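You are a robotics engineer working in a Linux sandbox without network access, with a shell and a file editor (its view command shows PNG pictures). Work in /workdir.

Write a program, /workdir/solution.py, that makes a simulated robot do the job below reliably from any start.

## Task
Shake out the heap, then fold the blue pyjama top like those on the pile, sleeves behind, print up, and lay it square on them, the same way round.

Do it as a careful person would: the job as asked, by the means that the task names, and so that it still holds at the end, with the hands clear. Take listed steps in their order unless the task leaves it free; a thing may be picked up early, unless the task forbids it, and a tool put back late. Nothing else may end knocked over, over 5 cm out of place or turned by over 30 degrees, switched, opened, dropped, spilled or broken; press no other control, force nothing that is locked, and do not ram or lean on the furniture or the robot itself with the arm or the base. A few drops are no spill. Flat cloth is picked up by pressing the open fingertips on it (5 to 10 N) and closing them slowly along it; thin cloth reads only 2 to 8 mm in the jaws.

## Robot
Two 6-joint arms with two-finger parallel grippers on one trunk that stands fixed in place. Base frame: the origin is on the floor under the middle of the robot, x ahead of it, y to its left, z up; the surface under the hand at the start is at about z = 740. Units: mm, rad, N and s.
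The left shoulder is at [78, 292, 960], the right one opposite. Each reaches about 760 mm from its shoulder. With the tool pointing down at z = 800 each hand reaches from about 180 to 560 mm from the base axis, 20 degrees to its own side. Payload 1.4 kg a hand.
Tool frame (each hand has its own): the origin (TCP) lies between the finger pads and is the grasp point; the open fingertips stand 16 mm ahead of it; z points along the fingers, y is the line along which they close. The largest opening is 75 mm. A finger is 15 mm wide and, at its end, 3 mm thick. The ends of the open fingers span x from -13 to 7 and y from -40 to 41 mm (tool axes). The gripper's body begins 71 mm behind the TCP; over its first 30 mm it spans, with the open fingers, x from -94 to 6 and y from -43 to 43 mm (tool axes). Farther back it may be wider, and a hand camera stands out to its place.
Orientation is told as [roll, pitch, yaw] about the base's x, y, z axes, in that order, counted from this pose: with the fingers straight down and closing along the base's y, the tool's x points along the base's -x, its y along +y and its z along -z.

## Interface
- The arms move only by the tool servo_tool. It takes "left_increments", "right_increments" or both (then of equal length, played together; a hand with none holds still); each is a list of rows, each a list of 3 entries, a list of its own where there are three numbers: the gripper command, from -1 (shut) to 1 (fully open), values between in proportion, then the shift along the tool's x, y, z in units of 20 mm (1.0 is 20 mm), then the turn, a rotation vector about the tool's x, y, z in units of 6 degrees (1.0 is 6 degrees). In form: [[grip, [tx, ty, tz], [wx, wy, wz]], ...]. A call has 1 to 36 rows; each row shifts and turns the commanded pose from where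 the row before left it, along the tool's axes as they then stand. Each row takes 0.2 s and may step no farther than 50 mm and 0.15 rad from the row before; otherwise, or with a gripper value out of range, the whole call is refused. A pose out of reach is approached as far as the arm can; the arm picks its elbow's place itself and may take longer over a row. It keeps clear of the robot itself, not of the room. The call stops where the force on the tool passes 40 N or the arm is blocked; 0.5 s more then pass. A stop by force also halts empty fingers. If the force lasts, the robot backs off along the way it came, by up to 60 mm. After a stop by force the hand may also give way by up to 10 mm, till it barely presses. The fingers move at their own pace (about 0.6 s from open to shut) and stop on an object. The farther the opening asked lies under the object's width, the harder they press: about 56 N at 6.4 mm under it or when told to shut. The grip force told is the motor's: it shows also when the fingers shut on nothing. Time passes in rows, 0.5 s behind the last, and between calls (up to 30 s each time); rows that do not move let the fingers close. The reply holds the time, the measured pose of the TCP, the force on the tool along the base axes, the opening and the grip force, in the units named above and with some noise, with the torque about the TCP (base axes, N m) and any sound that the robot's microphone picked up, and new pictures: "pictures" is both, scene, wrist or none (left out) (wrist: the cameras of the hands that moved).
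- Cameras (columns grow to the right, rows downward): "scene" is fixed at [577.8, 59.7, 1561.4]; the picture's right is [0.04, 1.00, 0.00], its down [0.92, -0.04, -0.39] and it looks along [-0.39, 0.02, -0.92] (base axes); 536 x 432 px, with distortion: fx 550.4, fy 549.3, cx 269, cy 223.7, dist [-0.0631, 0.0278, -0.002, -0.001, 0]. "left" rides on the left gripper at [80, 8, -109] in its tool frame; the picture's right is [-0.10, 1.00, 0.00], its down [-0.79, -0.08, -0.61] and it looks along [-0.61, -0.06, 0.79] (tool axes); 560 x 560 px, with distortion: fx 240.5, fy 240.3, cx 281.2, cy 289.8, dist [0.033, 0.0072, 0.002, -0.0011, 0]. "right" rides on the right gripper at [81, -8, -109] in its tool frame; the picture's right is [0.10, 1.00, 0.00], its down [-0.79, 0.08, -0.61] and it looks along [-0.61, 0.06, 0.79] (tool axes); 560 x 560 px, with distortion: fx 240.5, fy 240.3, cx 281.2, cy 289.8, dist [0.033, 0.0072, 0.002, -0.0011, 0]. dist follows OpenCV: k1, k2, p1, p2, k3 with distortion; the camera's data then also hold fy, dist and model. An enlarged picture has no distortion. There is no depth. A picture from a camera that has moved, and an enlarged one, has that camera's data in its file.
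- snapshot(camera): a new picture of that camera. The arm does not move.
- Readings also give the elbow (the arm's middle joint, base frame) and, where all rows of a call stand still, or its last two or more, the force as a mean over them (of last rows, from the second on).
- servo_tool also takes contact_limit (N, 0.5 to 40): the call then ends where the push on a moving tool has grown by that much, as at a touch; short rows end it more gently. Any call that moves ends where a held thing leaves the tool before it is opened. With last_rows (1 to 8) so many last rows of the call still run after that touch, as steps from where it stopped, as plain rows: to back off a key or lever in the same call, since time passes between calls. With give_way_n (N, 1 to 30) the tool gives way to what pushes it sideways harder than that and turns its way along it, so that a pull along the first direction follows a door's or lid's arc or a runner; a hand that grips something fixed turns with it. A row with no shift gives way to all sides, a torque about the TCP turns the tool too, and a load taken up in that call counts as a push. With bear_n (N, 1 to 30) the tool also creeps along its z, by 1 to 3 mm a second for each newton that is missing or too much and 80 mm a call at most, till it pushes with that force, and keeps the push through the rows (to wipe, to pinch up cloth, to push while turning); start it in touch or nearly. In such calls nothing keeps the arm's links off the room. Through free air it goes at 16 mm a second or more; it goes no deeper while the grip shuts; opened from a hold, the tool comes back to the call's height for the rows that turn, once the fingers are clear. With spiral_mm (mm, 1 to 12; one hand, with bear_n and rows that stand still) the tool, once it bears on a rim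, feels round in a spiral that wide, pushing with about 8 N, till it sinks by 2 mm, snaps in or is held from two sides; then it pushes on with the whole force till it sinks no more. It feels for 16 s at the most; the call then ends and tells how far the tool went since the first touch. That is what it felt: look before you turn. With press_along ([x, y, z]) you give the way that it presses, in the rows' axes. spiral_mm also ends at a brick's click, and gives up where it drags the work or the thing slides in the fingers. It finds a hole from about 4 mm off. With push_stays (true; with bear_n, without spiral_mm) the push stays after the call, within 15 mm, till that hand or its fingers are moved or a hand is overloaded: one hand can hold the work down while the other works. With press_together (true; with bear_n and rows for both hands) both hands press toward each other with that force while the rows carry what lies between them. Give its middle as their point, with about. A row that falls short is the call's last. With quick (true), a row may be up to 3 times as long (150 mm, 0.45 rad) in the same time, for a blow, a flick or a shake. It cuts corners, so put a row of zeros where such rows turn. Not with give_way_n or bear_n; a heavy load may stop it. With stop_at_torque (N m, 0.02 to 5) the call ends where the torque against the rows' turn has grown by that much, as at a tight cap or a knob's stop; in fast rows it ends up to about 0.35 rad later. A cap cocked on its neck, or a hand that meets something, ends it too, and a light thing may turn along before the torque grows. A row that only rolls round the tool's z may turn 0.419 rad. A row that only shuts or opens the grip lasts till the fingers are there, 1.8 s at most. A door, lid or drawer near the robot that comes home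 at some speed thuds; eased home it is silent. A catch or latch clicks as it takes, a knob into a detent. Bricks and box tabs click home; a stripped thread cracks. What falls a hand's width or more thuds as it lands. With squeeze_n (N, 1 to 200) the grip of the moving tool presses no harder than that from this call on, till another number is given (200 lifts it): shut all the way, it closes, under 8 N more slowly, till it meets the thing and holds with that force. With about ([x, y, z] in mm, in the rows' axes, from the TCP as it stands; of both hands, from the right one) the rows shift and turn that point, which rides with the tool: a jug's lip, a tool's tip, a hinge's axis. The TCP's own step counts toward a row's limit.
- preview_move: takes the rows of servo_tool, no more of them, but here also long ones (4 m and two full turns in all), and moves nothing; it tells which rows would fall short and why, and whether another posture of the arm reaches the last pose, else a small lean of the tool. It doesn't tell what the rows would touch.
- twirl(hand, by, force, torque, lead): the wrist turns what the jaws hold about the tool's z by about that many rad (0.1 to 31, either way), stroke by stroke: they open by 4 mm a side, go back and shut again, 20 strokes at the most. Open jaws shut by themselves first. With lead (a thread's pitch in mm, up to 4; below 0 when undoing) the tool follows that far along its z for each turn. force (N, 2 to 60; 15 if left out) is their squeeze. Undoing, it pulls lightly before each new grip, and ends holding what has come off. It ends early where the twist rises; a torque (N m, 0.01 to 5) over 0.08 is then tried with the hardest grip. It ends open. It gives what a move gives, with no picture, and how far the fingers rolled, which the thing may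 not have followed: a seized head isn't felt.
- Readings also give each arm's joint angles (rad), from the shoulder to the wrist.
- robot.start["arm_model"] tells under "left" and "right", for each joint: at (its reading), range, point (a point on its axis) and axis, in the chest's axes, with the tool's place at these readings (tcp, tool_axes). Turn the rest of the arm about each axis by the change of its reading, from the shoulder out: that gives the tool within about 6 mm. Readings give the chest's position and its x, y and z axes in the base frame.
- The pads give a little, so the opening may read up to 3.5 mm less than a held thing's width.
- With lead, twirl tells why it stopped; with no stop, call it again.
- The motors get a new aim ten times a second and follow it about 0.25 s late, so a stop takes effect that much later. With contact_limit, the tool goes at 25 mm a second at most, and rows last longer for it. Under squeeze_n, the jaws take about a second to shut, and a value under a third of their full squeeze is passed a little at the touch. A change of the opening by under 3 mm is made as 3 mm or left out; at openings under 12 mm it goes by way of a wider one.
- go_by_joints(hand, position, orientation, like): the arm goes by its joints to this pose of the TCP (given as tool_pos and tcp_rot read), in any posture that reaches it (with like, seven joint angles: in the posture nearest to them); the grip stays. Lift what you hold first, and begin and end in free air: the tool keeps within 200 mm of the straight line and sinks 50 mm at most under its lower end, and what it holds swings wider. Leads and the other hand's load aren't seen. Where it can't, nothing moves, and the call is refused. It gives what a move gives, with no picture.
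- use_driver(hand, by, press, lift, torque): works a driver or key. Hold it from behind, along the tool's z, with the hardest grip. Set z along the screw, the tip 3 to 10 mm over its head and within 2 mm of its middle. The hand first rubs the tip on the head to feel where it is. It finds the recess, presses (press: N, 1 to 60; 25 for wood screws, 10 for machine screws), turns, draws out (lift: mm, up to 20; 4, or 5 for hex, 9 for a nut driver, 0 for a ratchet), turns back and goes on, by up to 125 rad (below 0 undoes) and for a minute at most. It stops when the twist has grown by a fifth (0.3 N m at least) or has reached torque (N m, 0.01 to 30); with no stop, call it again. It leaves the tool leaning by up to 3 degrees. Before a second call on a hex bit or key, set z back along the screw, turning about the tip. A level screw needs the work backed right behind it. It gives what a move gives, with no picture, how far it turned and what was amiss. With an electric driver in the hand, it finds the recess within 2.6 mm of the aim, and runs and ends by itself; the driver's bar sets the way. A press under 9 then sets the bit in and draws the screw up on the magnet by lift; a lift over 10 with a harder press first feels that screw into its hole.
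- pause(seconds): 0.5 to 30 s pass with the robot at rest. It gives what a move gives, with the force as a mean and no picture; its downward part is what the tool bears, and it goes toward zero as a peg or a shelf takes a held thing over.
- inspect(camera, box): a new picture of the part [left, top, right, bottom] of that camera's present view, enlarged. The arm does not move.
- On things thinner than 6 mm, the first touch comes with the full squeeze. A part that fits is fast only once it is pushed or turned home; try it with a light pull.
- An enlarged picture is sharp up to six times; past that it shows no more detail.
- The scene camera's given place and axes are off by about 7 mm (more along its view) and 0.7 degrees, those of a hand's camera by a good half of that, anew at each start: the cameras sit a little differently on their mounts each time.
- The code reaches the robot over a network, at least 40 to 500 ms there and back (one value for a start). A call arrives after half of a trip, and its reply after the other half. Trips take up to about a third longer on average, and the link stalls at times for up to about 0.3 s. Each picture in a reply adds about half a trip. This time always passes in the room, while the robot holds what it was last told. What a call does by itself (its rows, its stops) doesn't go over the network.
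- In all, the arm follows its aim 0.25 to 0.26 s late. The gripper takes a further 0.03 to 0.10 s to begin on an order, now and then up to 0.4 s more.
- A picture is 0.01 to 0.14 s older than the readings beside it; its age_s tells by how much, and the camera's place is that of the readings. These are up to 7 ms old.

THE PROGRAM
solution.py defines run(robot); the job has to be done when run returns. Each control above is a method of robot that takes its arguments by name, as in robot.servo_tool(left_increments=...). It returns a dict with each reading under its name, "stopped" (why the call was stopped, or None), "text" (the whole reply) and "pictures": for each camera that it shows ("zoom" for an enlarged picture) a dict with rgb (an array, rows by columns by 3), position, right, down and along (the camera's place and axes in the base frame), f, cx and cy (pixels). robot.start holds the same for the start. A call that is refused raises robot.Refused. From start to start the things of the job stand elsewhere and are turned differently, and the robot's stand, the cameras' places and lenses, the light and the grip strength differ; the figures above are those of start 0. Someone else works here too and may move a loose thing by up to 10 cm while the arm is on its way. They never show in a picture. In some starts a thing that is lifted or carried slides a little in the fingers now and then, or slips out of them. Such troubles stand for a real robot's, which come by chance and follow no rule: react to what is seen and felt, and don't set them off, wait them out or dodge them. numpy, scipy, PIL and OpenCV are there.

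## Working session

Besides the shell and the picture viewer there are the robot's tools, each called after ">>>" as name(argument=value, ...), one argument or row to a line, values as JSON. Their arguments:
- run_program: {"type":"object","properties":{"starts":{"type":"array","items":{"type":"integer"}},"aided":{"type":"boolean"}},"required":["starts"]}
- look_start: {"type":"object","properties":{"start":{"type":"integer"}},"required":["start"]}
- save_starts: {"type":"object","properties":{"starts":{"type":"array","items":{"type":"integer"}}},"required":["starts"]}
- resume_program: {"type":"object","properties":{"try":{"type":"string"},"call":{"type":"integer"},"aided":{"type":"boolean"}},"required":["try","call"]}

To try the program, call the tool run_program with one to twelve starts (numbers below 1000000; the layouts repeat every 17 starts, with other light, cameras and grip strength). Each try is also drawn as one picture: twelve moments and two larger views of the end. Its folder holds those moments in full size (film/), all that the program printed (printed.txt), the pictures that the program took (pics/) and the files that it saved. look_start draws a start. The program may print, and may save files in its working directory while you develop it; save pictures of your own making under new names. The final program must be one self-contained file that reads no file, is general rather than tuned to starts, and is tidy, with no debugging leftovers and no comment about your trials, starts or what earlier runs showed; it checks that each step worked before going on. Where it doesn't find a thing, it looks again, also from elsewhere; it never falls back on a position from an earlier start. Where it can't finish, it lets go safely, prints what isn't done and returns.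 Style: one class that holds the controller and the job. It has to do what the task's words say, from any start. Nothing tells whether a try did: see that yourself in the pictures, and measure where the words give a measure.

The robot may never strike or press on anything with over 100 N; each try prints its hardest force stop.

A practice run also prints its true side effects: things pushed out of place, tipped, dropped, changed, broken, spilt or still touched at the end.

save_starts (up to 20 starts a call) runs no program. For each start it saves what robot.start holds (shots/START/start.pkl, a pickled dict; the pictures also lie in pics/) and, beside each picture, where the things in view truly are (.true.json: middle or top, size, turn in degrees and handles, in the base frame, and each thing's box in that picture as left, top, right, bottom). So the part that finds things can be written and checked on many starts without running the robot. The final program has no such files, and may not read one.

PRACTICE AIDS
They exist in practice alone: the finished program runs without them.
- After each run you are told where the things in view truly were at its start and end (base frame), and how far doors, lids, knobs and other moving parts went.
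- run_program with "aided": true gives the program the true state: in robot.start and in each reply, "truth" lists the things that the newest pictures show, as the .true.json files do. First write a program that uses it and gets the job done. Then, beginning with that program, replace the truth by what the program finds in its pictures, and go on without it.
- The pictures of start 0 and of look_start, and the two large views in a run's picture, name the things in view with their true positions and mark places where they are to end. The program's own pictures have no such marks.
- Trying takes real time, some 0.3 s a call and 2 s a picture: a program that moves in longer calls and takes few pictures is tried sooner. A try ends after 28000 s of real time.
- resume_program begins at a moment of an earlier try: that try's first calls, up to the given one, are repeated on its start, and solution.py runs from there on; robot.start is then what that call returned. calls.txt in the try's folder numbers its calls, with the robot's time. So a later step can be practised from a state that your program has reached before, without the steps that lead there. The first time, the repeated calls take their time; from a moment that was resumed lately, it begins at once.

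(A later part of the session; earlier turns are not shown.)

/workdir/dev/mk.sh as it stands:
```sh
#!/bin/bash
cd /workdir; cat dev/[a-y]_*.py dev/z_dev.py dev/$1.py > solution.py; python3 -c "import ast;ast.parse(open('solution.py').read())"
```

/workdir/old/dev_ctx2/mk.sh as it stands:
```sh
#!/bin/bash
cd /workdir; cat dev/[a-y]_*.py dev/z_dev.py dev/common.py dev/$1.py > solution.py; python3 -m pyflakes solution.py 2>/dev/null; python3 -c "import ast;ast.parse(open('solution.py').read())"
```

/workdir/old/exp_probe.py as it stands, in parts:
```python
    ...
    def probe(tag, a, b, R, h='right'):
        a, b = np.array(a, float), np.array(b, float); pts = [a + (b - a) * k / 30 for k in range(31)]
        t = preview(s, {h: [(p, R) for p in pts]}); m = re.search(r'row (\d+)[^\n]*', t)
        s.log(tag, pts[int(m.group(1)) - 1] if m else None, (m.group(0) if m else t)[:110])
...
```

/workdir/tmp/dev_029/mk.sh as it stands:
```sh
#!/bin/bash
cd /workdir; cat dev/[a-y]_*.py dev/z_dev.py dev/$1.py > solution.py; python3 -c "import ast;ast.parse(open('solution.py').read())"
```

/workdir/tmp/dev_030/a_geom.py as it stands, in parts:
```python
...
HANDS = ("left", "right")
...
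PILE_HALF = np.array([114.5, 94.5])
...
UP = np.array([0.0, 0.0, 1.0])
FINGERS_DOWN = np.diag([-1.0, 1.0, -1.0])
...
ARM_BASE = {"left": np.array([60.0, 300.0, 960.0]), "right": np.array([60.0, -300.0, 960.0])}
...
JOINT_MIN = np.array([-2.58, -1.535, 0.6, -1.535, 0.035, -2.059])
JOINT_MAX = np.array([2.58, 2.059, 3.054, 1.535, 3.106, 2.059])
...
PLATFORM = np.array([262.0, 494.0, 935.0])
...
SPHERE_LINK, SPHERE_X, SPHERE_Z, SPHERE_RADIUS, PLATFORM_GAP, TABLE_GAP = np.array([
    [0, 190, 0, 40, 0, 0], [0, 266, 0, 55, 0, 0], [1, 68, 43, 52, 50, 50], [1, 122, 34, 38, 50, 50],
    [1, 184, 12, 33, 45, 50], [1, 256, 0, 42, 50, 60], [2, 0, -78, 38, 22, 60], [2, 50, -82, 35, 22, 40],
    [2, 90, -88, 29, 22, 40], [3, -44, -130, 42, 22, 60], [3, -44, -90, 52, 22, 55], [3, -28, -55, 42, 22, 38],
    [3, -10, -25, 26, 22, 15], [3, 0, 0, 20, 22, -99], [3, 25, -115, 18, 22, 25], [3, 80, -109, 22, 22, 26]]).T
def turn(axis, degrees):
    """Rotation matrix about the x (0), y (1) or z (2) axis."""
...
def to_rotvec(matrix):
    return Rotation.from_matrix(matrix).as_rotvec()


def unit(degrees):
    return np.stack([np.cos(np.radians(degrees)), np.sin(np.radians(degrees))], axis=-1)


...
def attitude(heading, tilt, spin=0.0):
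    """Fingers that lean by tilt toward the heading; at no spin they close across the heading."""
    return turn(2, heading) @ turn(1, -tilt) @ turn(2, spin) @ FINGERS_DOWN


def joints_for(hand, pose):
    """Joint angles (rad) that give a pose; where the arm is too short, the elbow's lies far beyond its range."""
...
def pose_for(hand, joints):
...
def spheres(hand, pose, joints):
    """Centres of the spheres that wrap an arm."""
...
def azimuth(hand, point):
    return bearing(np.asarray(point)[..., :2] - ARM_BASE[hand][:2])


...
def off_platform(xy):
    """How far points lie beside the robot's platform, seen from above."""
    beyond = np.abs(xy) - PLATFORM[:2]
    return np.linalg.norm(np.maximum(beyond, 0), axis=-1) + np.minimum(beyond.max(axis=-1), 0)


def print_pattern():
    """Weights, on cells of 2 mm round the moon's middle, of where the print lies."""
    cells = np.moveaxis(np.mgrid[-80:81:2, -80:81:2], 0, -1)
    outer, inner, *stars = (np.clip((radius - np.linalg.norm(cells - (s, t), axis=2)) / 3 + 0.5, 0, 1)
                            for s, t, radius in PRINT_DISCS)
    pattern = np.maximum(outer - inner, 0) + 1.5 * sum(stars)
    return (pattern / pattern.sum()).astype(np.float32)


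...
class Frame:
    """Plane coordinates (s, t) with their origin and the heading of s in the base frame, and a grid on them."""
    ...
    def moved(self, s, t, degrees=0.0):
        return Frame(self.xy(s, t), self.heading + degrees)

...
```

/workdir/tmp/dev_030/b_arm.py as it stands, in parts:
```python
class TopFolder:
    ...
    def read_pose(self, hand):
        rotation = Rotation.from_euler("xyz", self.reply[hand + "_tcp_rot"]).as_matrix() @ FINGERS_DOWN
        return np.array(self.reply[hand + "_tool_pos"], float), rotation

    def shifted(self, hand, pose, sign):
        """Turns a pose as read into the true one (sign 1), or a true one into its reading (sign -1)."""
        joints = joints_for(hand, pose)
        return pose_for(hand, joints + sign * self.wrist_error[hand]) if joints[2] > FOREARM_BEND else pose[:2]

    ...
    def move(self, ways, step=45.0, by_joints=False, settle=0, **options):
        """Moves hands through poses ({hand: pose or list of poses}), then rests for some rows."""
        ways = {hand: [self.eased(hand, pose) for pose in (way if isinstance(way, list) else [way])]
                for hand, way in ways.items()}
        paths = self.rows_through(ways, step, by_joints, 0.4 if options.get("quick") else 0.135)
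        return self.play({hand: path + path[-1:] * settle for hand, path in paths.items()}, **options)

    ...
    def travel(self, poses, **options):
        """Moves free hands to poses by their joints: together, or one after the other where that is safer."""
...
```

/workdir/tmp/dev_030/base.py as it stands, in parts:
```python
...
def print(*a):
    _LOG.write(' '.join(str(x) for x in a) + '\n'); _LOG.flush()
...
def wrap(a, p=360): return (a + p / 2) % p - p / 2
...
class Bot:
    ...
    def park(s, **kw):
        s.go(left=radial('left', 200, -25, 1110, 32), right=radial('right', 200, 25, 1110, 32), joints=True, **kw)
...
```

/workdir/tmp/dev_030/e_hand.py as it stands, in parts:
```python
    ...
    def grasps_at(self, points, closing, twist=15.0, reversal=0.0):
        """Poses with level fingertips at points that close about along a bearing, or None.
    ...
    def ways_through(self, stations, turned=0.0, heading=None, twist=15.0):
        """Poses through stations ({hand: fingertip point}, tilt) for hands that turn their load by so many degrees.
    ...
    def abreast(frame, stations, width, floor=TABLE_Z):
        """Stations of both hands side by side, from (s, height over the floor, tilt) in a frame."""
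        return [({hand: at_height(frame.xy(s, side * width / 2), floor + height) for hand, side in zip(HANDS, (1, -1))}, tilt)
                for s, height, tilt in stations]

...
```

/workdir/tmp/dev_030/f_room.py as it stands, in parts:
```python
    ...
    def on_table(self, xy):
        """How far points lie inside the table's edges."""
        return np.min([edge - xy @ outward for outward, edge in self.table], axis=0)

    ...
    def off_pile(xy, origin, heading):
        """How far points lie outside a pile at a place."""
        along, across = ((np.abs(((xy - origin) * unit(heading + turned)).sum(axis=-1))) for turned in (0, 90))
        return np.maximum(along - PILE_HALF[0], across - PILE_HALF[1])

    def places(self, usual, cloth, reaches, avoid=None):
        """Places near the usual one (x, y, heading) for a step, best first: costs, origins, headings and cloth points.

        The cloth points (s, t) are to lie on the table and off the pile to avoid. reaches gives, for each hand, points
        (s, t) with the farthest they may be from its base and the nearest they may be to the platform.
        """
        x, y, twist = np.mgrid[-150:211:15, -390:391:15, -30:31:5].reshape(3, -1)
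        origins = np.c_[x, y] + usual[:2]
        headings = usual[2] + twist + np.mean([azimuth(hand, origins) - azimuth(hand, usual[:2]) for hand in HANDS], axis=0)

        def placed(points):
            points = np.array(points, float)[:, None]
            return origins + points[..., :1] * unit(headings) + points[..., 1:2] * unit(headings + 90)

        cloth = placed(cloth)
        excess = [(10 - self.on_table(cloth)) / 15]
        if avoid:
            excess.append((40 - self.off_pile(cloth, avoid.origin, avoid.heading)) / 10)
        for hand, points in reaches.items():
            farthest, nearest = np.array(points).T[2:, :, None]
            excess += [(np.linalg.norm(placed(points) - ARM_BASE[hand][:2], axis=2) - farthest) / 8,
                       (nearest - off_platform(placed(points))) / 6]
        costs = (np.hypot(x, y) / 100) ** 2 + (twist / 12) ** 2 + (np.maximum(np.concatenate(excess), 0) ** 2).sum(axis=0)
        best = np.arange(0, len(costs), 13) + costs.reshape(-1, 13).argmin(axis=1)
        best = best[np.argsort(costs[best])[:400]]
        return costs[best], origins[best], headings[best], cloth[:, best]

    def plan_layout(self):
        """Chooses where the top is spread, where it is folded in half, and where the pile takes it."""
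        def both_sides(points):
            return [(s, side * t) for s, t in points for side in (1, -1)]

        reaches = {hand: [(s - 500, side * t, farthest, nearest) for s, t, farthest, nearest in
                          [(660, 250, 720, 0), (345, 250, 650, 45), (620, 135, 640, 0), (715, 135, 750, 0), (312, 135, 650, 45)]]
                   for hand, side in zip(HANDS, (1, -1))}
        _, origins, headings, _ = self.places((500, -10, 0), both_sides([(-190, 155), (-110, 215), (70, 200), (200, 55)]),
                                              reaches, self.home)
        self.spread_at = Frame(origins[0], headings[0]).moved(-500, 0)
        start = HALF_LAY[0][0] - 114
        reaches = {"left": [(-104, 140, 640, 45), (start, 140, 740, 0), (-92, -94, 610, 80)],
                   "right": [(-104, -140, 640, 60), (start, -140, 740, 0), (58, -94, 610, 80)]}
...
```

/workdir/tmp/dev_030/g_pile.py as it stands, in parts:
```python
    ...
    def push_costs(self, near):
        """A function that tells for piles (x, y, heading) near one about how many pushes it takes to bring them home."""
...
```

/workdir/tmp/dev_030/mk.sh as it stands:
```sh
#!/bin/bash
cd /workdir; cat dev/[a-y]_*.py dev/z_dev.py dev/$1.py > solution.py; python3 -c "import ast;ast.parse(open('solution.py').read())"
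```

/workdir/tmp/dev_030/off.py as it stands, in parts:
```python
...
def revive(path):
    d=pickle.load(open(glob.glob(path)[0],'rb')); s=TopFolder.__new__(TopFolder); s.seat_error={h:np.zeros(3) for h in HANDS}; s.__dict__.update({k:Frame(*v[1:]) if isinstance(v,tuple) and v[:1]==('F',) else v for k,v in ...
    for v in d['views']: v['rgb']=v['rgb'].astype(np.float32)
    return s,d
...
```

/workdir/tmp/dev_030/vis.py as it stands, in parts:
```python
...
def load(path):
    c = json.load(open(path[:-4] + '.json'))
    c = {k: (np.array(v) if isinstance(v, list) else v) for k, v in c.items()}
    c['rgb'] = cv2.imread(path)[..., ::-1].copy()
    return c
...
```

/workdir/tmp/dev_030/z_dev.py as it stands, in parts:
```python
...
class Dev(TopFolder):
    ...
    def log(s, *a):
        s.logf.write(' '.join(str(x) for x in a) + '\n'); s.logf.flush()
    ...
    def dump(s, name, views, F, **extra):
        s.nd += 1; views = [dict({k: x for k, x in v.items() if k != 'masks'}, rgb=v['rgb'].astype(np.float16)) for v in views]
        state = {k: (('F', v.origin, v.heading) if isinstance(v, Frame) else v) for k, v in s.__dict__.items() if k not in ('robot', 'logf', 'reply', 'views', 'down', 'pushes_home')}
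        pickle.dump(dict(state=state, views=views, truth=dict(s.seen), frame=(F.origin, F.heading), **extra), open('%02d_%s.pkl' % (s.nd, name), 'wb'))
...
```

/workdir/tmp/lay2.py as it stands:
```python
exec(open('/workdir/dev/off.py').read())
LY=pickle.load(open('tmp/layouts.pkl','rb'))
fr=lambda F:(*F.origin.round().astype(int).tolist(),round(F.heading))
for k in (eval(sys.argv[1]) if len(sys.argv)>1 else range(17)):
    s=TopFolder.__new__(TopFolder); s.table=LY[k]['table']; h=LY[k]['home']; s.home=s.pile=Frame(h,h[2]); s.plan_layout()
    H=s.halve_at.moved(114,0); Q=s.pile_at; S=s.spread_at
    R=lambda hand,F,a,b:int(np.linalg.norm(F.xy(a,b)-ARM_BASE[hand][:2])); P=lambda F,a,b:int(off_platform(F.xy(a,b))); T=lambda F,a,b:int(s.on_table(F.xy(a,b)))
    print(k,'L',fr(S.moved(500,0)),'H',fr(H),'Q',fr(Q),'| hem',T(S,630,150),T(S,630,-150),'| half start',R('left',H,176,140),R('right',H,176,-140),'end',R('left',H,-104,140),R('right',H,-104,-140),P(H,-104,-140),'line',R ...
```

View /workdir/tmp/a.png

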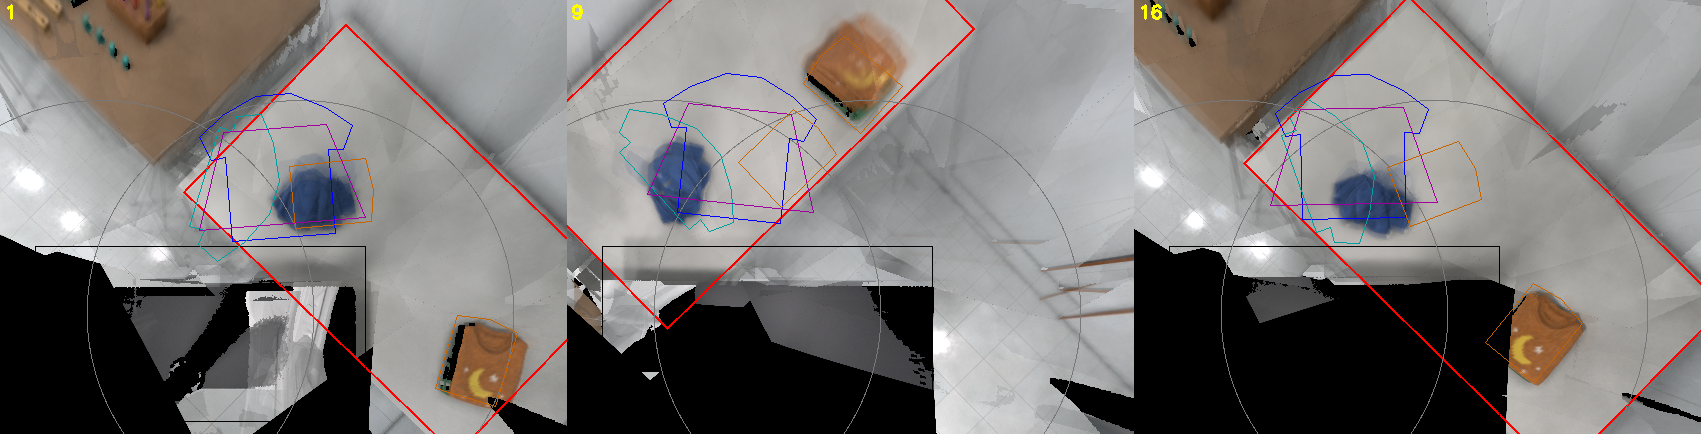

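```bash
cd /workdir && export OMP_NUM_THREADS=1; python3 - <<'E'
import re
def sub(f,a,b,c=1):
    s=open(f).read(); assert s.count(a)>=1,(f,a); open(f,'w').write(s.replace(a,b) if c==0 else s.replace(a,b,c))
s=open('dev/f_room.py').read()
i=s.index('    def places(self')
s=s[:i]+'''    def places(self, usual, cloth, reaches, avoid=None):
        """Places near the usual one (x, y, heading) for a step, best first: costs, origins, headings and cloth points.

        cloth lists points (s, t) on both sides, with the most that each may overhang the table; they stay off the pile
        to avoid. reaches gives, for each hand, points (s, t) with their easy and utmost distance from its base, and
        their easy and least distance from the platform.
        """
        x, y, twist = np.mgrid[-150:211:10, -390:391:10, -30:31:5].reshape(3, -1)
        origins = np.c_[x, y] + usual[:2]
        headings = usual[2] + twist + np.mean([azimuth(hand, origins) - azimuth(hand, usual[:2]) for hand in HANDS], axis=0)

        def placed(s, t):
            return origins + s[..., None] * unit(headings) + t[..., None] * unit(headings + 90)

        s, t, overhang = np.array([(s, side * t, overhang) for s, t, overhang in cloth for side in (1, -1)]).T[..., None]
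        cloth = placed(s, t)
        costs = (np.hypot(x, y) / 100) ** 2 + (twist / 12) ** 2 + hardship(self.on_table(cloth), np.maximum(35 - overhang, 10), -overhang).sum(axis=0)
        if avoid:
            costs += hardship(self.off_pile(cloth, avoid.origin, avoid.heading), 45, 10).sum(axis=0)
        for hand, points in reaches.items():
            s, t, *limits = np.array(points).T[..., None]
            costs += (hardship(np.linalg.norm(placed(s, t) - ARM_BASE[hand][:2], axis=2), *limits[:2])
                      + hardship(off_platform(placed(s, t)), *limits[2:])).sum(axis=0)
        best = np.argsort(costs)[:1500]
        return costs[best], origins[best], headings[best], cloth[:, best]

    def plan_layout(self):
        """Chooses where the top is spread, where it is folded in half, and where the pile takes it."""
        reaches = {hand: [(160, side * 250, 710, 750, 30, 0), (-155, side * 250, 640, 660, 60, 15), (120, side * 135, 630, 660, 30, 0),
                          (215, side * 135, 735, 765, 30, 0), (-188, side * 135, 640, 660, 45, 5)]
                   for hand, side in zip(HANDS, (1, -1))}
        cloth = [(-190, 155, 40), (-110, 215, 80), (0, 150, -15), (70, 200, 70), (125, 150, 0), (200, 55, 30)]
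        _, origins, headings, _ = self.places((500, -10, 0), cloth, reaches, self.home)
        self.spread_at = Frame(origins[0], headings[0]).moved(-500, 0)
        reaches = {"left": [(-104, 140, 630, 660, 45, 10), (176, 140, 730, 765, 60, 30), (-92, -86, 590, 640, 80, 30)],
                   "right": [(-104, -140, 630, 660, 90, 10), (176, -140, 730, 765, 60, 30), (68, -86, 545, 610, 80, 30)]}
        cloth = [(-114, 160, 80), (-50, 190, 100), (10, 200, 100), (60, 160, 60), (90, 110, 10), (114, 55, 10), (114, 0, 10), (-105, 90, 10)]
        costs, origins, headings, cloth = self.places((530, 126, -55), cloth, reaches, self.home)
        reaches = {"left": [(-80, -80, 630, 735, 75, 30), (-80, 103, 720, 770, 30, 0)],
                   "right": [(75, -80, 620, 650, 75, 30), (0, 0, 550, 600, 110, 70)]}
        pile_costs, piles, pile_headings, _ = self.places((480, -210, -60), [(*PILE_HALF, 40), (*-PILE_HALF, 40)], reaches)
        pile_costs = pile_costs + 0.7 * self.push_costs((480, -210, -60))(np.c_[piles, pile_headings][None])[0]
        clear = np.min([self.off_pile(points[:, None], piles, pile_headings) for points in cloth[4:14]], axis=0)
        costs = costs[:, None] + pile_costs + hardship(clear, 45, 5)
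        half, pile = np.unravel_index(costs.argmin(), costs.shape)
        self.halve_at = Frame(origins[half], headings[half]).moved(-114, 0)
        self.pile_at = Frame(piles[pile], pile_headings[pile])
        self.note("costs", round(costs.min()), half, pile)
'''
open('dev/f_room.py','w').write(s)
sub('dev/a_geom.py','''def print_pattern():''','''def hardship(value, easy, utmost):
    """A cost that begins where a value passes what is easy, and grows steeply beyond the utmost."""
    share = np.maximum((value - easy) / (utmost - easy), 0)
    return 4 * share ** 2 + 6 * share ** 4


def print_pattern():''')
sub('tmp/lay2.py','s.plan_layout()','s.note=lambda *a:print(*a,end=" "); t0=time.time(); s.plan_layout(); print(round(time.time()-t0,1),end=" ")')
E
python3 tmp/lay2.py '[0,1,2,4,7,9,16]'
```

```text
costs 5 0 207 12.1 0 L (500, -10, 0) H (530, 126, -55) Q (440, -250, -65) | hem 265 277 | half start 725 498 end 525 522 93 line 377 543 144 236 tbl 93 139 97 | pile 580 617 71 137
costs 95 36 1485 18.2 1 L (470, -260, 7) H (430, -104, -51) Q (460, -350, -74) | hem -4 184 | half start 742 374 end 474 271 -6 line 458 357 43 144 tbl -65 5 -22 | pile 667 722 98 142
costs 8 0 554 15.7 2 L (510, -10, 0) H (510, 66, -60) Q (430, -250, -70) | hem 44 257 | half start 731 440 end 524 475 74 line 384 487 127 207 tbl 4 81 46 | pile 569 621 65 118
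costs 6 0 207 11.3 4 L (500, -10, 0) H (530, 106, -57) Q (440, -250, -65) | hem 152 297 | half start 732 484 end 530 510 93 line 384 529 145 233 tbl 3 47 94 | pile 580 617 71 137
costs 10 3 164 16.1 7 L (510, -10, 0) H (530, 136, -54) Q (440, -190, -59) | hem 149 252 | half start 722 505 end 522 528 93 line 373 550 144 238 tbl 52 67 26 | pile 536 563 68 148
costs 14 276 409 13.3 9 L (540, 100, -6) H (510, 186, -49) Q (560, -100, -34) | hem 264 204 | half start 688 527 end 491 548 74 line 339 571 122 226 tbl 257 319 121 | pile 573 560 186 315
costs 10 1 743 17.0 16 L (520, -70, 0) H (500, 36, -63) Q (430, -270, -67) | hem 37 252 | half start 736 412 end 527 452 65 line 390 459 119 192 tbl -13 62 -1 | pile 590 629 63 123
```

```bash
cd /workdir && export OMP_NUM_THREADS=1; python3 - <<'E'
def sub(f,a,b,c=1):
    s=open(f).read(); assert s.count(a)>=1,(f,a); open(f,'w').write(s.replace(a,b) if c==0 else s.replace(a,b,c))
sub('dev/f_room.py','np.mgrid[-150:211:10, -390:391:10, -30:31:5]','np.mgrid[-144:205:12, -384:385:12, -30:31:5]')
sub('dev/f_room.py','[:1500]','[:2000]')
sub('dev/f_room.py','(-80, -80, 630, 735, 75, 30)','(-80, -80, 630, 740, 90, 30)')
sub('dev/f_room.py','(-104, -140, 630, 660, 90, 10)','(-104, -140, 630, 660, 90, 20)')
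E
python3 tmp/lay2.py '[0,1,2,9,16]'; sed -n 1,60p runs/028_start1/log.txt | cut -c1-200 | grep -v "^t "
```

```text
costs 6 0 26 17.2 0 L (500, -10, 0) H (530, 126, -55) Q (456, -234, -63) | hem 265 277 | half start 725 498 end 525 522 93 line 377 543 144 236 tbl 93 139 97 | pile 576 613 86 157
costs 85 5 1696 24.5 1 L (464, -262, 6) H (434, -114, -47) Q (432, -378, -77) | hem 0 191 | half start 744 394 end 471 260 -1 line 475 366 46 156 tbl -54 9 -1 | pile 676 735 74 108
costs 9 3 222 19.5 2 L (512, -10, 0) H (506, 78, -59) Q (444, -234, -68) | hem 43 256 | half start 722 444 end 516 479 70 line 375 491 122 205 tbl 0 77 38 | pile 564 616 77 135
costs 14 289 305 17.9 9 L (548, 86, -7) H (506, 198, -53) Q (552, -90, -33) | hem 268 196 | half start 682 517 end 500 567 69 line 331 572 120 215 tbl 245 313 136 | pile 561 547 179 308
costs 11 0 456 22.2 16 L (524, -70, 0) H (494, 30, -63) Q (444, -282, -73) | hem 34 249 | half start 734 403 end 524 445 60 line 388 451 113 185 tbl -5 70 -2 | pile 600 660 81 127
1 {'HEM_INSET': (18, 20), 'HEM_CLOSING': 0, 'HEM_OPENING': 32}
pile score 0.86 693
PILE right true [ -82. -829.] -17.0 seen [-5.5 -1.4] 2 green [-4.4  0.7] -2.0
LAYOUT (array([ -88., -829.]), -15) (array([ 500., -235.]), 10) (array([ 440., -114.]), -107) (array([ 420., -390.]), -84) [338, -270, 805, 973]
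shift left [8. 1.] [ 7.3 -1.2] 0.93
shift right [-10. -10.] [-7.2 -7.5] 0.99
hem [[612.6625216303314, 126.58528404038847], [607.9810597725262, -158.78830253495298]] 285.4119829299393
shift left [16.  9.] [16.7  7.3] 0.98
shift right [  4. -14.] [ 0.1 -6. ] 0.94
hem width 264 259
TRUE neck [26. 15.] own [[376, -136], [386, 147], [123, 248], [137, -216]] top 771.0
FLAT -161 s 18.0 408.0 sides [-148.7  163.3]
mark [ 9.  -1.3] -0.6
shift left [ 1. -2.] [8.  1.5] 0.98
mark [ -6.3 -14.2] -0.2
shift right [ 3. -9.] [-7.9 -9.4] 0.98
mid width 272 291 288
```

```bash
cd /workdir && export OMP_NUM_THREADS=1; ls runs/030_start16 | head -30; ls runs/014*/ | head -20; ls tmp/*.py | tr '\n' ' '; sed -n 1,41p dev/fitgap.py
```

```text
01_pile.pkl
02_cuffs.pkl
03_flap.pkl
04_flat.pkl
05_cuffs.pkl
06_flap.pkl
07_cuffs.pkl
08_flap.pkl
09_flat.pkl
10_cuffs.pkl
11_flap.pkl
calls.txt
film
film.png
log.txt
pics
printed.txt
solution.py
track.pkl
runs/014_start0/:
calls.txt
film
film.png
log.txt
pics
printed.txt
probe.pkl
solution.py

runs/014_start3/:
calls.txt
film
film.png
log.txt
pics
printed.txt
probe.pkl
solution.py

tmp/col.py tmp/cols.py tmp/cov.py tmp/dbg.py tmp/fitc.py tmp/fitd.py tmp/jf.py tmp/jf2.py tmp/k1.py tmp/lay.py tmp/lay2.py tmp/laymap.py tmp/m1.py tmp/mk.py tmp/op.py tmp/pf.py tmp/pfit.py tmp/poses.py tmp/pp.py tmp/pt.py tmp/pushsim.py tmp/raw.py tmp/sh.py tmp/shear.py tmp/t.py tmp/t1.py tmp/t2.py tmp/tb.py tmp/tb2.py tmp/tb3.py tmp/trk.py tmp/trk2.py tmp/tw2.py tmp/twists.py tmp/v.py tmp/v1.py tmp/v2.py tmp/v3.py tmp/v4.py tmp/v5.py tmp/v6.py tmp/wall.py exec(open('/workdir/dev/off.py').read())
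import collections
B=[];FREE=[]; why=collections.Counter()
for f in glob.glob('runs/018_start*/probe.pkl')+['runs/014_start3/probe.pkl','runs/014_start5/probe.pkl']:
    for J,row,w in pickle.load(open(f,'rb')):
        why[w]+=1
        if len(J)<2: continue
        if w and 'other arm' in w and row>1: B.append([(J[h][row-1]+J[h][row-2])/2 for h in HANDS])
        elif w is None: FREE.append([J[h][-1] for h in HANDS])
print(why,len(B),len(FREE))
def frames(h,q):
    pan=turn(2,np.degrees(q[0])); upper=np.pi/2-q[1]; fore=upper-q[2]+FOREARM_BEND; pitch=np.pi-q[1]-q[2]-q[3]
    S=ARM_BASE[h]+pan@[SHOULDER,0,0]; Ru=pan@turn(1,-np.degrees(upper)); E=S+Ru@[UPPER_ARM,0,0]; Rf=pan@turn(1,-np.degrees(fore)); W=E+Rf@[FOREARM,0,0]; Rw=pan@turn(1,-np.degrees(pitch)); p,R=pose_for(h,q)
    return np.array([S,E,W,p]),np.array([Ru,Rf,Rw,R])
def stack(L):
    o=[[frames(h,q) for h,q in zip(HANDS,x)] for x in L]
    return np.array([[a[0] for a in x] for x in o]),np.array([[a[1] for a in x] for x in o])
# link, x, z, r
S0=np.array([[0,130,0,38],[0,200,0,40],[0,264,0,55],[1,65,40,55],[1,125,30,42],[1,185,15,42],[1,252,0,52],[2,0,-74,50],[2,60,-74,45],[3,-44,-130,50],[3,-44,-95,55],[3,-32,-60,50],[3,-12,-30,32],[3,0,0,20],[3,25,-115,25],[3,80,-109,28]],float)
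link=S0[:,0].astype(int)
def gaps(D,x,full=False):
    x=x.reshape(-1,3); loc=np.c_[x[:,0],np.zeros(len(x)),x[:,1]]
    C=D[0][:,:,link]+np.einsum('nhkij,kj->nhki',D[1][:,:,link],loc)
    g=np.linalg.norm(C[:,0,:,None]-C[:,1,None],axis=-1)-x[:,2,None]-x[:,2]
    return g.reshape(len(g),-1).argmin(1) if full else g.min((1,2))
DB,DF=stack(B),stack(FREE)
old=np.array([gap_between({h:pose_for(h,q) for h,q in zip(HANDS,x)}) for x in B]); print('old',np.percentile(old,[1,10,50,90,99]))
x0=S0[:,1:].ravel()
f=lambda x:np.r_[gaps(DB,x)/6,np.minimum(gaps(DF,x),0)/6,(x-x0)/14]
r=least_squares(f,x0,loss='soft_l1'); x=r.x; g=gaps(DB,x); print('new',np.percentile(g,[0,1,10,50,90,99,100]),g.std(), 'free',np.percentile(gaps(DF,x),[0,2,10]))
print(np.c_[link,x.reshape(-1,3).round()].astype(int).tolist())
print(collections.Counter(tuple(sorted(divmod(int(i),len(link)))) for i in gaps(DB,x,True)).most_common(25))
s,d=revive('runs/017_start3/03_side.pkl')
gr=s.grasps_at(dict(right=np.array([646,-140,742.]),left=np.array([362,-168,742.])),dict(right=90,left=None),25)
for rise in (0,60,100):
    P={h:raised(gr[h],rise) for h in HANDS}; q=[joints_for(h,P[h]) for h in HANDS]; qr=[a-s.wrist_error[h] for a,h in zip(q,HANDS)]
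    print(rise,gap_between(P),gaps(stack([q]),x),gaps(stack([qr]),x),gaps(stack([qr]),x0),divmod(gaps(stack([qr]),x0,True),len(link)),np.degrees(qr))
def f2(x):
    e=np.r_[gaps(DB,x),np.minimum(gaps(DF,x),0)]/10; return np.r_[np.sign(e)*np.sqrt(2*(np.sqrt(1+e*e)-1)),(x-x0)/6]
x2=least_squares(f2,x0).x; g=gaps(DB,x2); print('x0',np.percentile(gaps(DB,x0),[0,1,10,50,90,99,100])); print('x2',np.percentile(g,[0,1,10,50,90,99,100]),g.std(),np.c_[link,x2.reshape(-1,3).round()].astype(int).tolist())
print(collections.Counter(tuple(sorted(divmod(int(i),len(link)))) for i in gaps(DB,x2,True)).most_common(25))
```

```bash
cd /workdir && export OMP_NUM_THREADS=1; cat > tmp/body.py <<'E'
exec(open('/workdir/dev/off.py').read())
s,d=revive('runs/030_start16/04_flat.pkl'); print(np.degrees(s.wrist_error['right']),s.halve_at.heading)
OLD=[(290, 250, 35), (260, 205, 35), (150, 140, 35), (50, 55, 35), (10, 12, 40)]
s.sent={'left':s.shifted('left',(np.array([515,76,1046.]),attitude(0,30,0)),-1),'right':s.shifted('right',(np.array([506,-226,1045.]),attitude(0,30,0)),-1)}
top=Frame(*d['frame']); middle=top.moved(221,0,179)
g=s.grasps_at(s.abreast(middle,[(0,2,0)],267)[0][0],middle.heading+180,reversal=1.2); s.sent={h:s.shifted(h,g[h],-1) for h in g}
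w=s.ways_through(s.abreast(s.halve_at,OLD,291),wrap(s.halve_at.heading-middle.heading),s.halve_at.heading,twist=12)
for p in w['right'][-2:]:
    pr=s.shifted('right',p,-1); j=joints_for('right',pr); c=spheres('right',pr,j); beyond=np.abs(c[:,:2])-PLATFORM[:2]
    clear=np.sqrt((np.maximum(beyond,0)**2).sum(1)+(c[:,2]-PLATFORM[2])**2)
    print(p[0],np.degrees(j)); print(np.c_[SPHERE_LINK,c,clear,PLATFORM_GAP,SPHERE_RADIUS].round())
E
python3 tmp/body.py; cat dev/probe3.py
```

```text
[ 0.   0.   0.   0.8 -2.2 -0.2] -70.39683039468794
[315.8  21.4 810.1] [ 61.9  48.   79.8  54.3  55.6 -44.4]
[[   0.  136. -158. 1087.  152.    0.   40.]
 [   0.  162. -108. 1138.  203.    0.   55.]
 [   1.  199.  -39. 1148.  213.   50.   52.]
 [   1.  221.    1. 1118.  183.   50.   38.]
 [   1.  243.   43. 1073.  138.   45.   33.]
 [   1.  272.   97. 1033.   98.   50.   42.]
 [   2.  269.   92.  956.   22.   22.   38.]
 [   2.  292.  136.  950.   34.   22.   35.]
 [   2.  311.  171.  943.   50.   22.   29.]
 [   3.  287.   81.  930.   25.   22.   42.]
 [   3.  306.   69.  897.   58.   22.   52.]
 [   3.  309.   53.  863.   87.   22.   42.]
 [   3.  308.   38.  831.  114.   22.   26.]
 [   3.  312.   27.  807.  138.   22.   20.]
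 [   3.  235.   51.  892.   43.   22.   18.]
 [   3.  191.   29.  867.   68.   22.   22.]]
[304.   59.3 767.6] [ 62.9  61.3  63.3  61.5  62.5 -49.4]
[[   0.  145. -134. 1051.  116.    0.   40.]
 [   0.  176.  -75. 1088.  153.    0.   55.]
 [   1.  211.   -6. 1103.  168.   50.   52.]
 [   1.  232.   36. 1075.  140.   50.   38.]
 [   1.  255.   81. 1033.   98.   45.   33.]
 [   1.  284.  137.  996.   65.   50.   42.]
 [   2.  279.  126.  920.   22.   22.   38.]
 [   2.  301.  170.  911.   46.   22.   35.]
 [   2.  319.  205.  901.   67.   22.   29.]
 [   3.  292.  116.  892.   53.   22.   42.]
 [   3.  307.  104.  857.   90.   22.   52.]
 [   3.  305.   89.  821.  122.   22.   42.]
 [   3.  300.   75.  790.  150.   22.   26.]
 [   3.  300.   65.  765.  174.   22.   20.]
 [   3.  235.   91.  859.   76.   22.   18.]
 [   3.  187.   73.  839.   96.   22.   22.]]
def preview(s, ways):
    rows = {}
    for h, path in ways.items():
        p, R = s.sent[h]; rows[h + '_increments'] = out = []
        for q, Q in path:
            out.append([-0.1, (R.T @ (q - p) / 20).tolist(), (to_rotvec(R.T @ Q) / np.radians(6)).tolist()]); p, R = q, Q
    return s.robot.preview_move(**rows)['text']
def run(robot):
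    import re
    s = Dev(robot); rng = np.random.default_rng(s.N); out = []; mode = s.N % 3
    P = [((380, 15, 1000, 20), (380, -15, 1000, 20)), ((560, 15, 850, 35), (500, 20, 850, 35)), ((500, -20, 850, 35), (560, -15, 850, 35))][mode]
    s.move(dict(left=radial_pose('left', *P[0]), right=radial_pose('right', *P[1])), by_joints=True)
    def rand(h, p, free):
        for _ in range(40):
            pose = (p, attitude(azimuth(h, p) + rng.uniform(-45, 45), rng.uniform(0, 55), rng.uniform(-100, 100) if free else 0))
            if s.strains({h: pose})[0].max() < 6: return pose
    while len(out) < 130 and time.time() - s.t0 < 200:
        if mode == 0:
            c = np.array([rng.uniform(300, 620), rng.uniform(-300, 200), rng.choice([756, 800, 900, 1050])]); d = at_height(unit(rng.uniform(40, 140)) * rng.uniform(0, 50), 0)
            T = dict(left=rand('left', c + d, 1), right=rand('right', c - d, 1))
        else:
            sg = 1 if mode == 1 else -1; z = rng.choice([756, 756, 820, 870]); far, near = HANDS[::sg]
            T = {far: rand(far, np.array([rng.uniform(540, 680), sg * rng.uniform(-30, 120), z]), rng.random() < .4), near: rand(near, np.array([rng.uniform(320, 520), sg * rng.uniform(120, 300), z]), rng.random() < .4)}
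        if any(v is None for v in T.values()): continue
        J = {h: [joints_for(h, s.sent[h]) * (1 - k) + joints_for(h, T[h]) * k for k in np.linspace(0, 1, 37)[1:] ** 0.6] for h in T}
        try: t = preview(s, {h: [pose_for(h, q) for q in J[h]] for h in T})
        except Exception as e: s.log(str(e)[:100]); continue
        ms = sorted((int(a), b) for a, b in re.findall(r'\(row (\d+): ([^;]*)', t))
        if len(out) < 3: s.log(t)
        out.append((J,) + (ms[0] if ms else (None, None)))
    pickle.dump(out, open('probe.pkl', 'wb')); s.log(len(out), time.time() - s.t0)
```

```bash
cd /workdir && export OMP_NUM_THREADS=1; ls -d runs/014*; python3 - <<'E'
import pickle,glob,collections
for f in sorted(glob.glob('runs/014_start*/probe.pkl')):
    D=pickle.load(open(f,'rb')); print(f,len(D),collections.Counter((tuple(x[0]),x[2]) for x in D))
E
tail -32 runs/014_start0/solution.py
```

```text
runs/014_start0
runs/014_start3
runs/014_start4
runs/014_start5
runs/014_start0/probe.pkl 130 Counter({(('right',), None): 71, (('right',), "the arm would meet the robot's body"): 59})
runs/014_start3/probe.pkl 130 Counter({(('left', 'right'), None): 75, (('left', 'right'), 'the arm would meet the other arm'): 55})
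runs/014_start4/probe.pkl 130 Counter({(('right',), "the arm would meet the robot's body"): 68, (('right',), None): 62})
runs/014_start5/probe.pkl 130 Counter({(('left', 'right'), None): 73, (('left', 'right'), 'the arm would meet the other arm'): 56, (('left', 'right'), "the arm would meet the robot's body"): 1})
    def dump(s, name, views, **extra):
        s.nd += 1
        pickle.dump(dict(state={k: v for k, v in s.__dict__.items() if k not in ('robot', 'logf', 'reply')}, views=views, truth=s.reply.get('truth'), **extra), open('%02d_%s.pkl' % (s.nd, name), 'wb'))
def preview(s, ways):
    rows = {}
    for h, path in ways.items():
        p, R = s.sent[h]; rows[h + '_increments'] = out = []
        for q, Q in path:
            out.append([0.0, (R.T @ (q - p) / 20).tolist(), (to_rotvec(R.T @ Q) / np.radians(6)).tolist()]); p, R = q, Q
    return s.robot.preview_move(**rows)['text']
def run(robot):
    import re
    s = Dev(robot); rng = np.random.default_rng(s.N); out = []
    s.move(dict(left=radial_pose('left', 380, 15, 1000, 20), right=radial_pose('right', 380, -15, 1000, 20)), by_joints=True)
    def rand(h, p):
        for _ in range(30):
            pose = (p, attitude(s.azimuth(h, p) + rng.uniform(-75, 75), rng.uniform(-15, 50), 0))
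            if s.slack(h, pose) > 0.05: return pose
    while len(out) < 130 and time.time() - s.t0 < 240:
        if s.N % 2:
            c = np.array([rng.uniform(330, 600), rng.uniform(-200, 200), rng.choice([756, 756, 850, 1100])]); d = at_height(unit(rng.uniform(10, 170)) * rng.uniform(0, 50), 0)
            T = dict(left=rand('left', c + d), right=rand('right', c - d))
        else:
            p = np.array([rng.uniform(100, 260), rng.uniform(-400, 100), rng.choice([756, 756, 800, 900, 1000, 1150])]) if rng.random() < .65 else np.array([rng.uniform(-80, 150), rng.uniform(-520, -420), rng.uniform(790, 900)])
            T = dict(right=rand('right', p))
        if any(v is None for v in T.values()): continue
        J = {h: [joints_for(h, s.sent[h]) * (1 - k) + joints_for(h, T[h]) * k for k in np.linspace(0, 1, 37)[1:] ** 0.6] for h in T}
        try: t = preview(s, {h: [pose_for(h, q) for q in J[h]] for h in T})
        except Exception as e: s.log(str(e)[:100]); continue
        m = re.search(r'\(row (\d+): ([^;]*)', t)
        out.append((J, int(m.group(1)) if m else None, m.group(2) if m else None))
    pickle.dump(out, open('probe.pkl', 'wb')); s.log(len(out), time.time() - s.t0)
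```

```bash
cd /workdir && export OMP_NUM_THREADS=1; cat > dev/probe4.py <<'E'
def preview(s, ways):
    rows = {}
    for h, path in ways.items():
        p, R = s.sent[h]; rows[h + '_increments'] = out = []
        for q, Q in path:
            out.append([-0.9, (R.T @ (q - p) / 20).tolist(), (to_rotvec(R.T @ Q) / np.radians(6)).tolist()]); p, R = q, Q
    return s.robot.preview_move(**rows)['text']
def run(robot):
    import re
    s = Dev(robot); rng = np.random.default_rng(s.N); out = []; mode = [0, 3, 4, 5, 6, 8].index(s.N) % 3
    s.park('left')
    c = np.array([(440, -60, 850), (440, -400, 850), (150, -700, 880)][mode], float)
    s.travel(dict(right=(c + UP * 150, attitude(azimuth('right', c), 10))))
    if s.N == 0:
        s.log('shortfall'); s.move(dict(right=(np.array([400, -100, 860.]), attitude(20, 45))), settle=2)
        for k in range(2):
            s.move(dict(right=(np.array([450, -100, 950.]), attitude(20, 20))), settle=2)
            s.move(dict(right=(np.array([450, -200, 1000.]), attitude(10, 20))), settle=2)
        s.sent['right'] = s.sent['right'][0] + (6, 6, 10), s.sent['right'][1]; s.log('offset')
        for k in range(3):
            s.move(dict(right=(np.array([450, -100, 950.]), attitude(20, 20))), settle=2)
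            s.move(dict(right=(np.array([450, -200, 1000.]), attitude(10, 20))), settle=2)
            if k == 0:
                p, R = s.sent['right']; s.log(s.reply['t'], s.read_pose('right')[0] - p)
                s.reply = robot.go_by_joints(hand='right', position=p.tolist(), orientation=Rotation.from_matrix(R @ FINGERS_DOWN).as_euler('xyz').tolist(), like=s.reply['right_joint angles'])
                s.log('RESYNC', s.reply['text'], s.read_pose('right')[0] - p, list(s.reply))
    s.travel(dict(right=(c, attitude(azimuth('right', c), 10))))
    def rand(h, p):
        for _ in range(40):
            pose = (p, attitude(rng.uniform(-180, 180), rng.uniform(0, 50)) @ turn(2, rng.uniform(-180, 180))); j = joints_for(h, pose)
            if (j > JOINT_MIN + .05).all() and (j < JOINT_MAX - .05).all(): return pose
    while len(out) < 300 and time.time() - s.t0 < 200:
        z = rng.choice([756, 766, 766, 810, 880])
        p = np.array([(rng.uniform(190, 300), rng.uniform(-200, 120), z), (rng.uniform(190, 300), rng.uniform(-520, -200), z), (rng.uniform(-80, 240), rng.uniform(-520, -420), z)][mode])
        T = rand('right', p)
        if T is None: continue
        J = [joints_for('right', s.sent['right']) * (1 - k) + joints_for('right', T) * k for k in np.linspace(0, 1, 37)[1:] ** 0.7]
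        try: t = preview(s, {'right': [pose_for('right', q) for q in J]})
        except Exception as e: s.log(str(e)[:100]); continue
        ms = sorted((int(a), b) for a, b in re.findall(r'\(row (\d+): ([^;]*)', t))
        out.append(({'right': J},) + (ms[0] if ms else (None, None)))
    pickle.dump(out, open('probe.pkl', 'wb')); s.log(len(out), time.time() - s.t0)
E
bash dev/mk.sh probe4
```

```text
(no output)
```

>>> run_program(
  starts=[0,3,4,5,6,8],
  aided=true,
)

```text
start 0: the program ran to its end; ended at 112 s after 315 calls; force stops 0; side effects: none; picture: runs/031_start0/film.png
truly, at the start (base frame, mm): blue pyjama top middle [461.0, 95.0, 771.0], its own corners (two of the hem, then the upper outer ends) [[383.0, 87.0, 741.0], [456.0, 97.0, 742.0], [514.0, -6.0, 741.0], [406.0, 169.0, 741.0]], the middle of its top edge [546.0, 72.0, 745.0], 20% lying open
truly, at the end (base frame, mm): blue pyjama top middle [461.0, 95.0, 771.0], its own corners (two of the hem, then the upper outer ends) [[383.0, 87.0, 741.0], [456.0, 97.0, 742.0], [514.0, -6.0, 741.0], [406.0, 169.0, 741.0]], the middle of its top edge [546.0, 72.0, 745.0], 20% lying open

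start 3: the program ran to its end; ended at 109 s after 303 calls; force stops 0; side effects: none; picture: runs/031_start3/film.png
truly, at the start (base frame, mm): blue pyjama top middle [360.0, 139.0, 771.0], its own corners (two of the hem, then the upper outer ends) [[291.0, 101.0, 741.0], [354.0, 139.0, 742.0], [447.0, 66.0, 741.0], [280.0, 186.0, 741.0]], the middle of its top edge [447.0, 151.0, 745.0], 21% lying open
truly, at the end (base frame, mm): blue pyjama top middle [360.0, 139.0, 771.0], its own corners (two of the hem, then the upper outer ends) [[291.0, 101.0, 741.0], [354.0, 139.0, 742.0], [447.0, 66.0, 741.0], [280.0, 186.0, 741.0]], the middle of its top edge [447.0, 151.0, 745.0], 21% lying open; folded orange pyjama top middle [375.0, -511.0, 771.0], turned -121.0 degrees; folded green pyjama top middle [374.0, -502.0, 750.0], turned -124.0 degrees

start 4: the program ran to its end; ended at 43 s after 303 calls; force stops 0; side effects: none; picture: runs/031_start4/film.png
truly, at the start (base frame, mm): blue pyjama top middle [475.0, 56.0, 771.0], its own corners (two of the hem, then the upper outer ends) [[398.0, 42.0, 741.0], [470.0, 58.0, 742.0], [536.0, -40.0, 741.0], [414.0, 126.0, 741.0]], the middle of its top edge [562.0, 40.0, 745.0], 21% lying open
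truly, at the end (base frame, mm): blue pyjama top middle [475.0, 56.0, 771.0], its own corners (two of the hem, then the upper outer ends) [[398.0, 42.0, 741.0], [470.0, 58.0, 742.0], [536.0, -40.0, 741.0], [414.0, 126.0, 741.0]], the middle of its top edge [562.0, 40.0, 745.0], 21% lying open; folded orange pyjama top middle [423.0, -600.0, 771.0], turned -116.0 degrees; folded green pyjama top middle [421.0, -591.0, 750.0], turned -118.0 degrees

start 5: the program ran to its end; ended at 93 s after 303 calls; force stops 0; side effects: none; picture: runs/031_start5/film.png
truly, at the start (base frame, mm): blue pyjama top middle [436.0, 78.0, 771.0], its own corners (two of the hem, then the upper outer ends) [[358.0, 70.0, 741.0], [431.0, 80.0, 742.0], [488.0, -23.0, 741.0], [381.0, 153.0, 741.0]], the middle of its top edge [521.0, 55.0, 745.0], 20% lying open
truly, at the end (base frame, mm): blue pyjama top middle [436.0, 78.0, 771.0], its own corners (two of the hem, then the upper outer ends) [[358.0, 70.0, 741.0], [431.0, 80.0, 742.0], [488.0, -23.0, 741.0], [381.0, 153.0, 741.0]], the middle of its top edge [521.0, 55.0, 745.0], 20% lying open

start 6: the program ran to its end; ended at 42 s after 303 calls; force stops 0; side effects: none; picture: runs/031_start6/film.png
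truly, at the start (base frame, mm): blue pyjama top middle [521.0, 175.0, 771.0], its own corners (two of the hem, then the upper outer ends) [[443.0, 182.0, 741.0], [516.0, 178.0, 742.0], [553.0, 66.0, 741.0], [481.0, 259.0, 741.0]], the middle of its top edge [600.0, 136.0, 745.0], 21% lying open
truly, at the end (base frame, mm): blue pyjama top middle [521.0, 175.0, 771.0], its own corners (two of the hem, then the upper outer ends) [[443.0, 182.0, 741.0], [516.0, 178.0, 742.0], [553.0, 66.0, 741.0], [481.0, 259.0, 741.0]], the middle of its top edge [600.0, 136.0, 745.0], 21% lying open; folded orange pyjama top middle [440.0, -460.0, 771.0], turned -86.0 degrees; folded green pyjama top middle [440.0, -455.0, 750.0], turned -89.0 degrees

start 8: the program ran to its end; ended at 45 s after 303 calls; force stops 0; side effects: none; picture: runs/031_start8/film.png
truly, at the start (base frame, mm): blue pyjama top middle [493.0, 34.0, 771.0], its own corners (two of the hem, then the upper outer ends) [[421.0, 4.0, 741.0], [488.0, 35.0, 742.0], [572.0, -48.0, 741.0], [419.0, 90.0, 741.0]], the middle of its top edge [582.0, 36.0, 745.0], 21% lying open
truly, at the end (base frame, mm): blue pyjama top middle [493.0, 34.0, 771.0], its own corners (two of the hem, then the upper outer ends) [[421.0, 4.0, 741.0], [488.0, 35.0, 742.0], [572.0, -48.0, 741.0], [419.0, 90.0, 741.0]], the middle of its top edge [582.0, 36.0, 745.0], 21% lying open; folded orange pyjama top middle [491.0, -574.0, 771.0], turned -64.0 degrees; folded green pyjama top middle [487.0, -574.0, 750.0], turned -66.0 degrees
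```

```bash
cd /workdir && export OMP_NUM_THREADS=1; cut -c1-220 runs/031_start0/log.txt | head -60; cat > tmp/fitbody.py <<'E'
exec(open('/workdir/dev/off.py').read())
import collections
B=[];FREE=[];why=collections.Counter()
for f in glob.glob('runs/031_start*/probe.pkl')+['runs/014_start0/probe.pkl','runs/014_start4/probe.pkl']:
    for J,row,w in pickle.load(open(f,'rb')):
        why[w]+=1; J=J['right']
        if w and 'body' in w and row>1: B.append((J[row-1]+J[row-2])/2); FREE+=J[:row-1][::-4]
        elif w is None: FREE+=J[::-3]
print(why,len(B),len(FREE))
C=lambda L:np.array([spheres('right',pose_for('right',q),q) for q in L]); CB,CF=C(B),C(FREE)
def clear(c,x):
    d=np.abs(c-[0,0,x[2]])-[x[0],x[1],x[3]]
    return np.linalg.norm(np.maximum(d,0),axis=-1)+np.minimum(d.max(-1),0)
x0=np.r_[262,494,935,0,PLATFORM_GAP]
g=lambda c,x:(clear(c,x[:4])-x[4:])
print('now',np.percentile(g(CB,x0).min(1),[0,2,10,50,90,98,100]),np.percentile(g(CF,x0).min(1),[0,1,5]))
x1=np.r_[262,494,935,5,SPHERE_RADIUS]
r=least_squares(lambda x:np.r_[g(CB,x).min(1)/4,np.minimum(g(CF,x).min(1),0)/6,(x-x1)/15],x1,loss='soft_l1'); x=r.x
print(x.round()); G=g(CB,x); print(np.percentile(G.min(1),[0,2,10,50,90,98,100]),np.percentile(g(CF,x).min(1),[0,1,5]))
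for k in range(16):
    m=G.argmin(1)==k
    if m.any(): print(k,SPHERE_X[k],SPHERE_Z[k],m.sum(),np.percentile(G[m,k],[0,10,50,90,100]))
pickle.dump((B,FREE),open('tmp/body.pkl','wb'))
E
python3 tmp/fitbody.py
```

```text
t 1.7 real 1  | l [ 290  300 1090] e[-1 -1  1] F[ 1 -2  2] g75.0
t 3.7 real 2  | r [ 439  -61 1000] e[2 3 4] F[-6 -3 -5] g75.0
shortfall
t 5.9 real 4  | r [ 400 -100  860] e[ 1  2 -3] F[4 2 0] g75.0
t 8.0 real 6  | r [ 450 -100  950] e[ 1 -1  4] F[-5 -3 -2] g75.0
t 9.7 real 7  | r [ 450 -200 1000] e[ 3  0 -9] F[-1  1 -2] g75.0
t 11.5 real 8  | r [ 450 -100  950] e[-5  1  2] F[-2 -1 -1] g75.0
t 13.3 real 10  | r [ 450 -200 1000] e[ 1  2 -7] F[ 0  0 -2] g75.0
offset
t 15.0 real 11  | r [ 450 -100  950] e[-8 -5 -3] F[ 0 -1  1] g75.0
t 16.8 real 13  | r [ 450 -200 1000] e[ -5  -6 -20] F[ 0  0 -2] g75.0
16.8 [ -5.5  -6.  -20.3]
RESYNC t: 17.9
left_tool_pos: [289.2, 299.1, 1090.4]
left_tcp_rot: [0.002, -0.429, 0.005]
left_ft_force: [0.4, -0.5, 0.7]
left_moment: [0.02, 0.05, 0.04]
left_finger_gap: 75.0
left_gripper_force: 0.0
left_joint angles: [0.005, -0.291, 0.0, 1.632, 1.372, 1.576, 0.01]
left_elbow: [4.0, 300.0, 1213.0]
right_tool_pos: [450.7, -202.7, 1003.9]
right_tcp_rot: [-0.007, -0.365, 0.173]
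right_ft_force: [-7.2, -2.3, -3.2]
right_moment: [0.0, -0.06, -0.01]
right_finger_gap: 75.0
right_gripper_force: 0.0
right_joint angles: [0.25, 0.342, 0.0, 1.328, 1.108, 1.606, 0.072]
right_elbow: [164.9, -273.0, 1209.1]
chest position: [-0.1, 0.2, 960.1]
chest axes: [[1.0, 0.0, 0.0], [0.0, 1.0, 0.0], [0.0, 0.0, 1.0]] [ 0.7 -2.7  3.9] ['stopped', 'text', 't', 'left_tool_pos', 'left_tcp_rot', 'left_ft_force', 'left_moment', 'left_finger_gap', 'left_gripper_force', 'left_jo
t 19.6 real 15  | r [ 450 -100  950] e[-6 -2  1] F[-5 -2 -2] g75.0
t 21.4 real 16  | r [ 450 -200 1000] e[  3  -2 -10] F[ 2  0 -2] g75.0
t 23.1 real 17  | r [ 450 -100  950] e[-6 -4 -2] F[-4 -2 -1] g75.0
t 24.9 real 19  | r [ 450 -200 1000] e[  1   0 -10] F[ 0  0 -2] g75.0
t 26.9 real 20  | r [440 -60 850] e[-4 -4  4] F[-9 -6 -1] g75.0
300 115.7906744480133
Counter({None: 1277, "the arm would meet the robot's body": 783}) 783 21365
now [-49.6 -36.2 -21.1 -12.5   8.7  37.6  60.4] [-49.9 -21.6 -18.5]
[288. 567. 906. -29.  40.  55.  52.  38.  93.  43.  33.  34.  34.  33.  32.  32.  31.  32.  31.  31.]
[-6.6 -3.7 -2.4  2.3 11.5 21.1 74.3] [-13.4  -2.8  -0.9]
4 184 12 4 [ 3.5  4.1 12.2 24.2 26.5]
5 256 0 22 [-6.6 -4.2 12.9 23.3 25.1]
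6 0 -78 114 [-4.  -3.   1.9 12.1 29.5]
7 50 -82 64 [-4.4 -3.2  1.5  7.  23.8]
8 90 -88 40 [-4.2 -3.4  0.5  7.3 19.1]
9 -44 -130 281 [-3.5 -2.5  1.6  8.8 14.2]
10 -44 -90 94 [-2.7 -2.   1.6  7.9 14.7]
11 -28 -55 28 [-2.  -0.7  5.4 13.9 14.4]
12 -10 -25 26 [-0.7  0.4  4.   8.8 12.5]
13 0 0 21 [-1.9 -0.7 14.1 42.5 74.3]
14 25 -115 40 [-1.5 -1.2  2.4  7.1 11.3]
15 80 -109 49 [-1.3  0.1  5.9 15.8 17.9]
```

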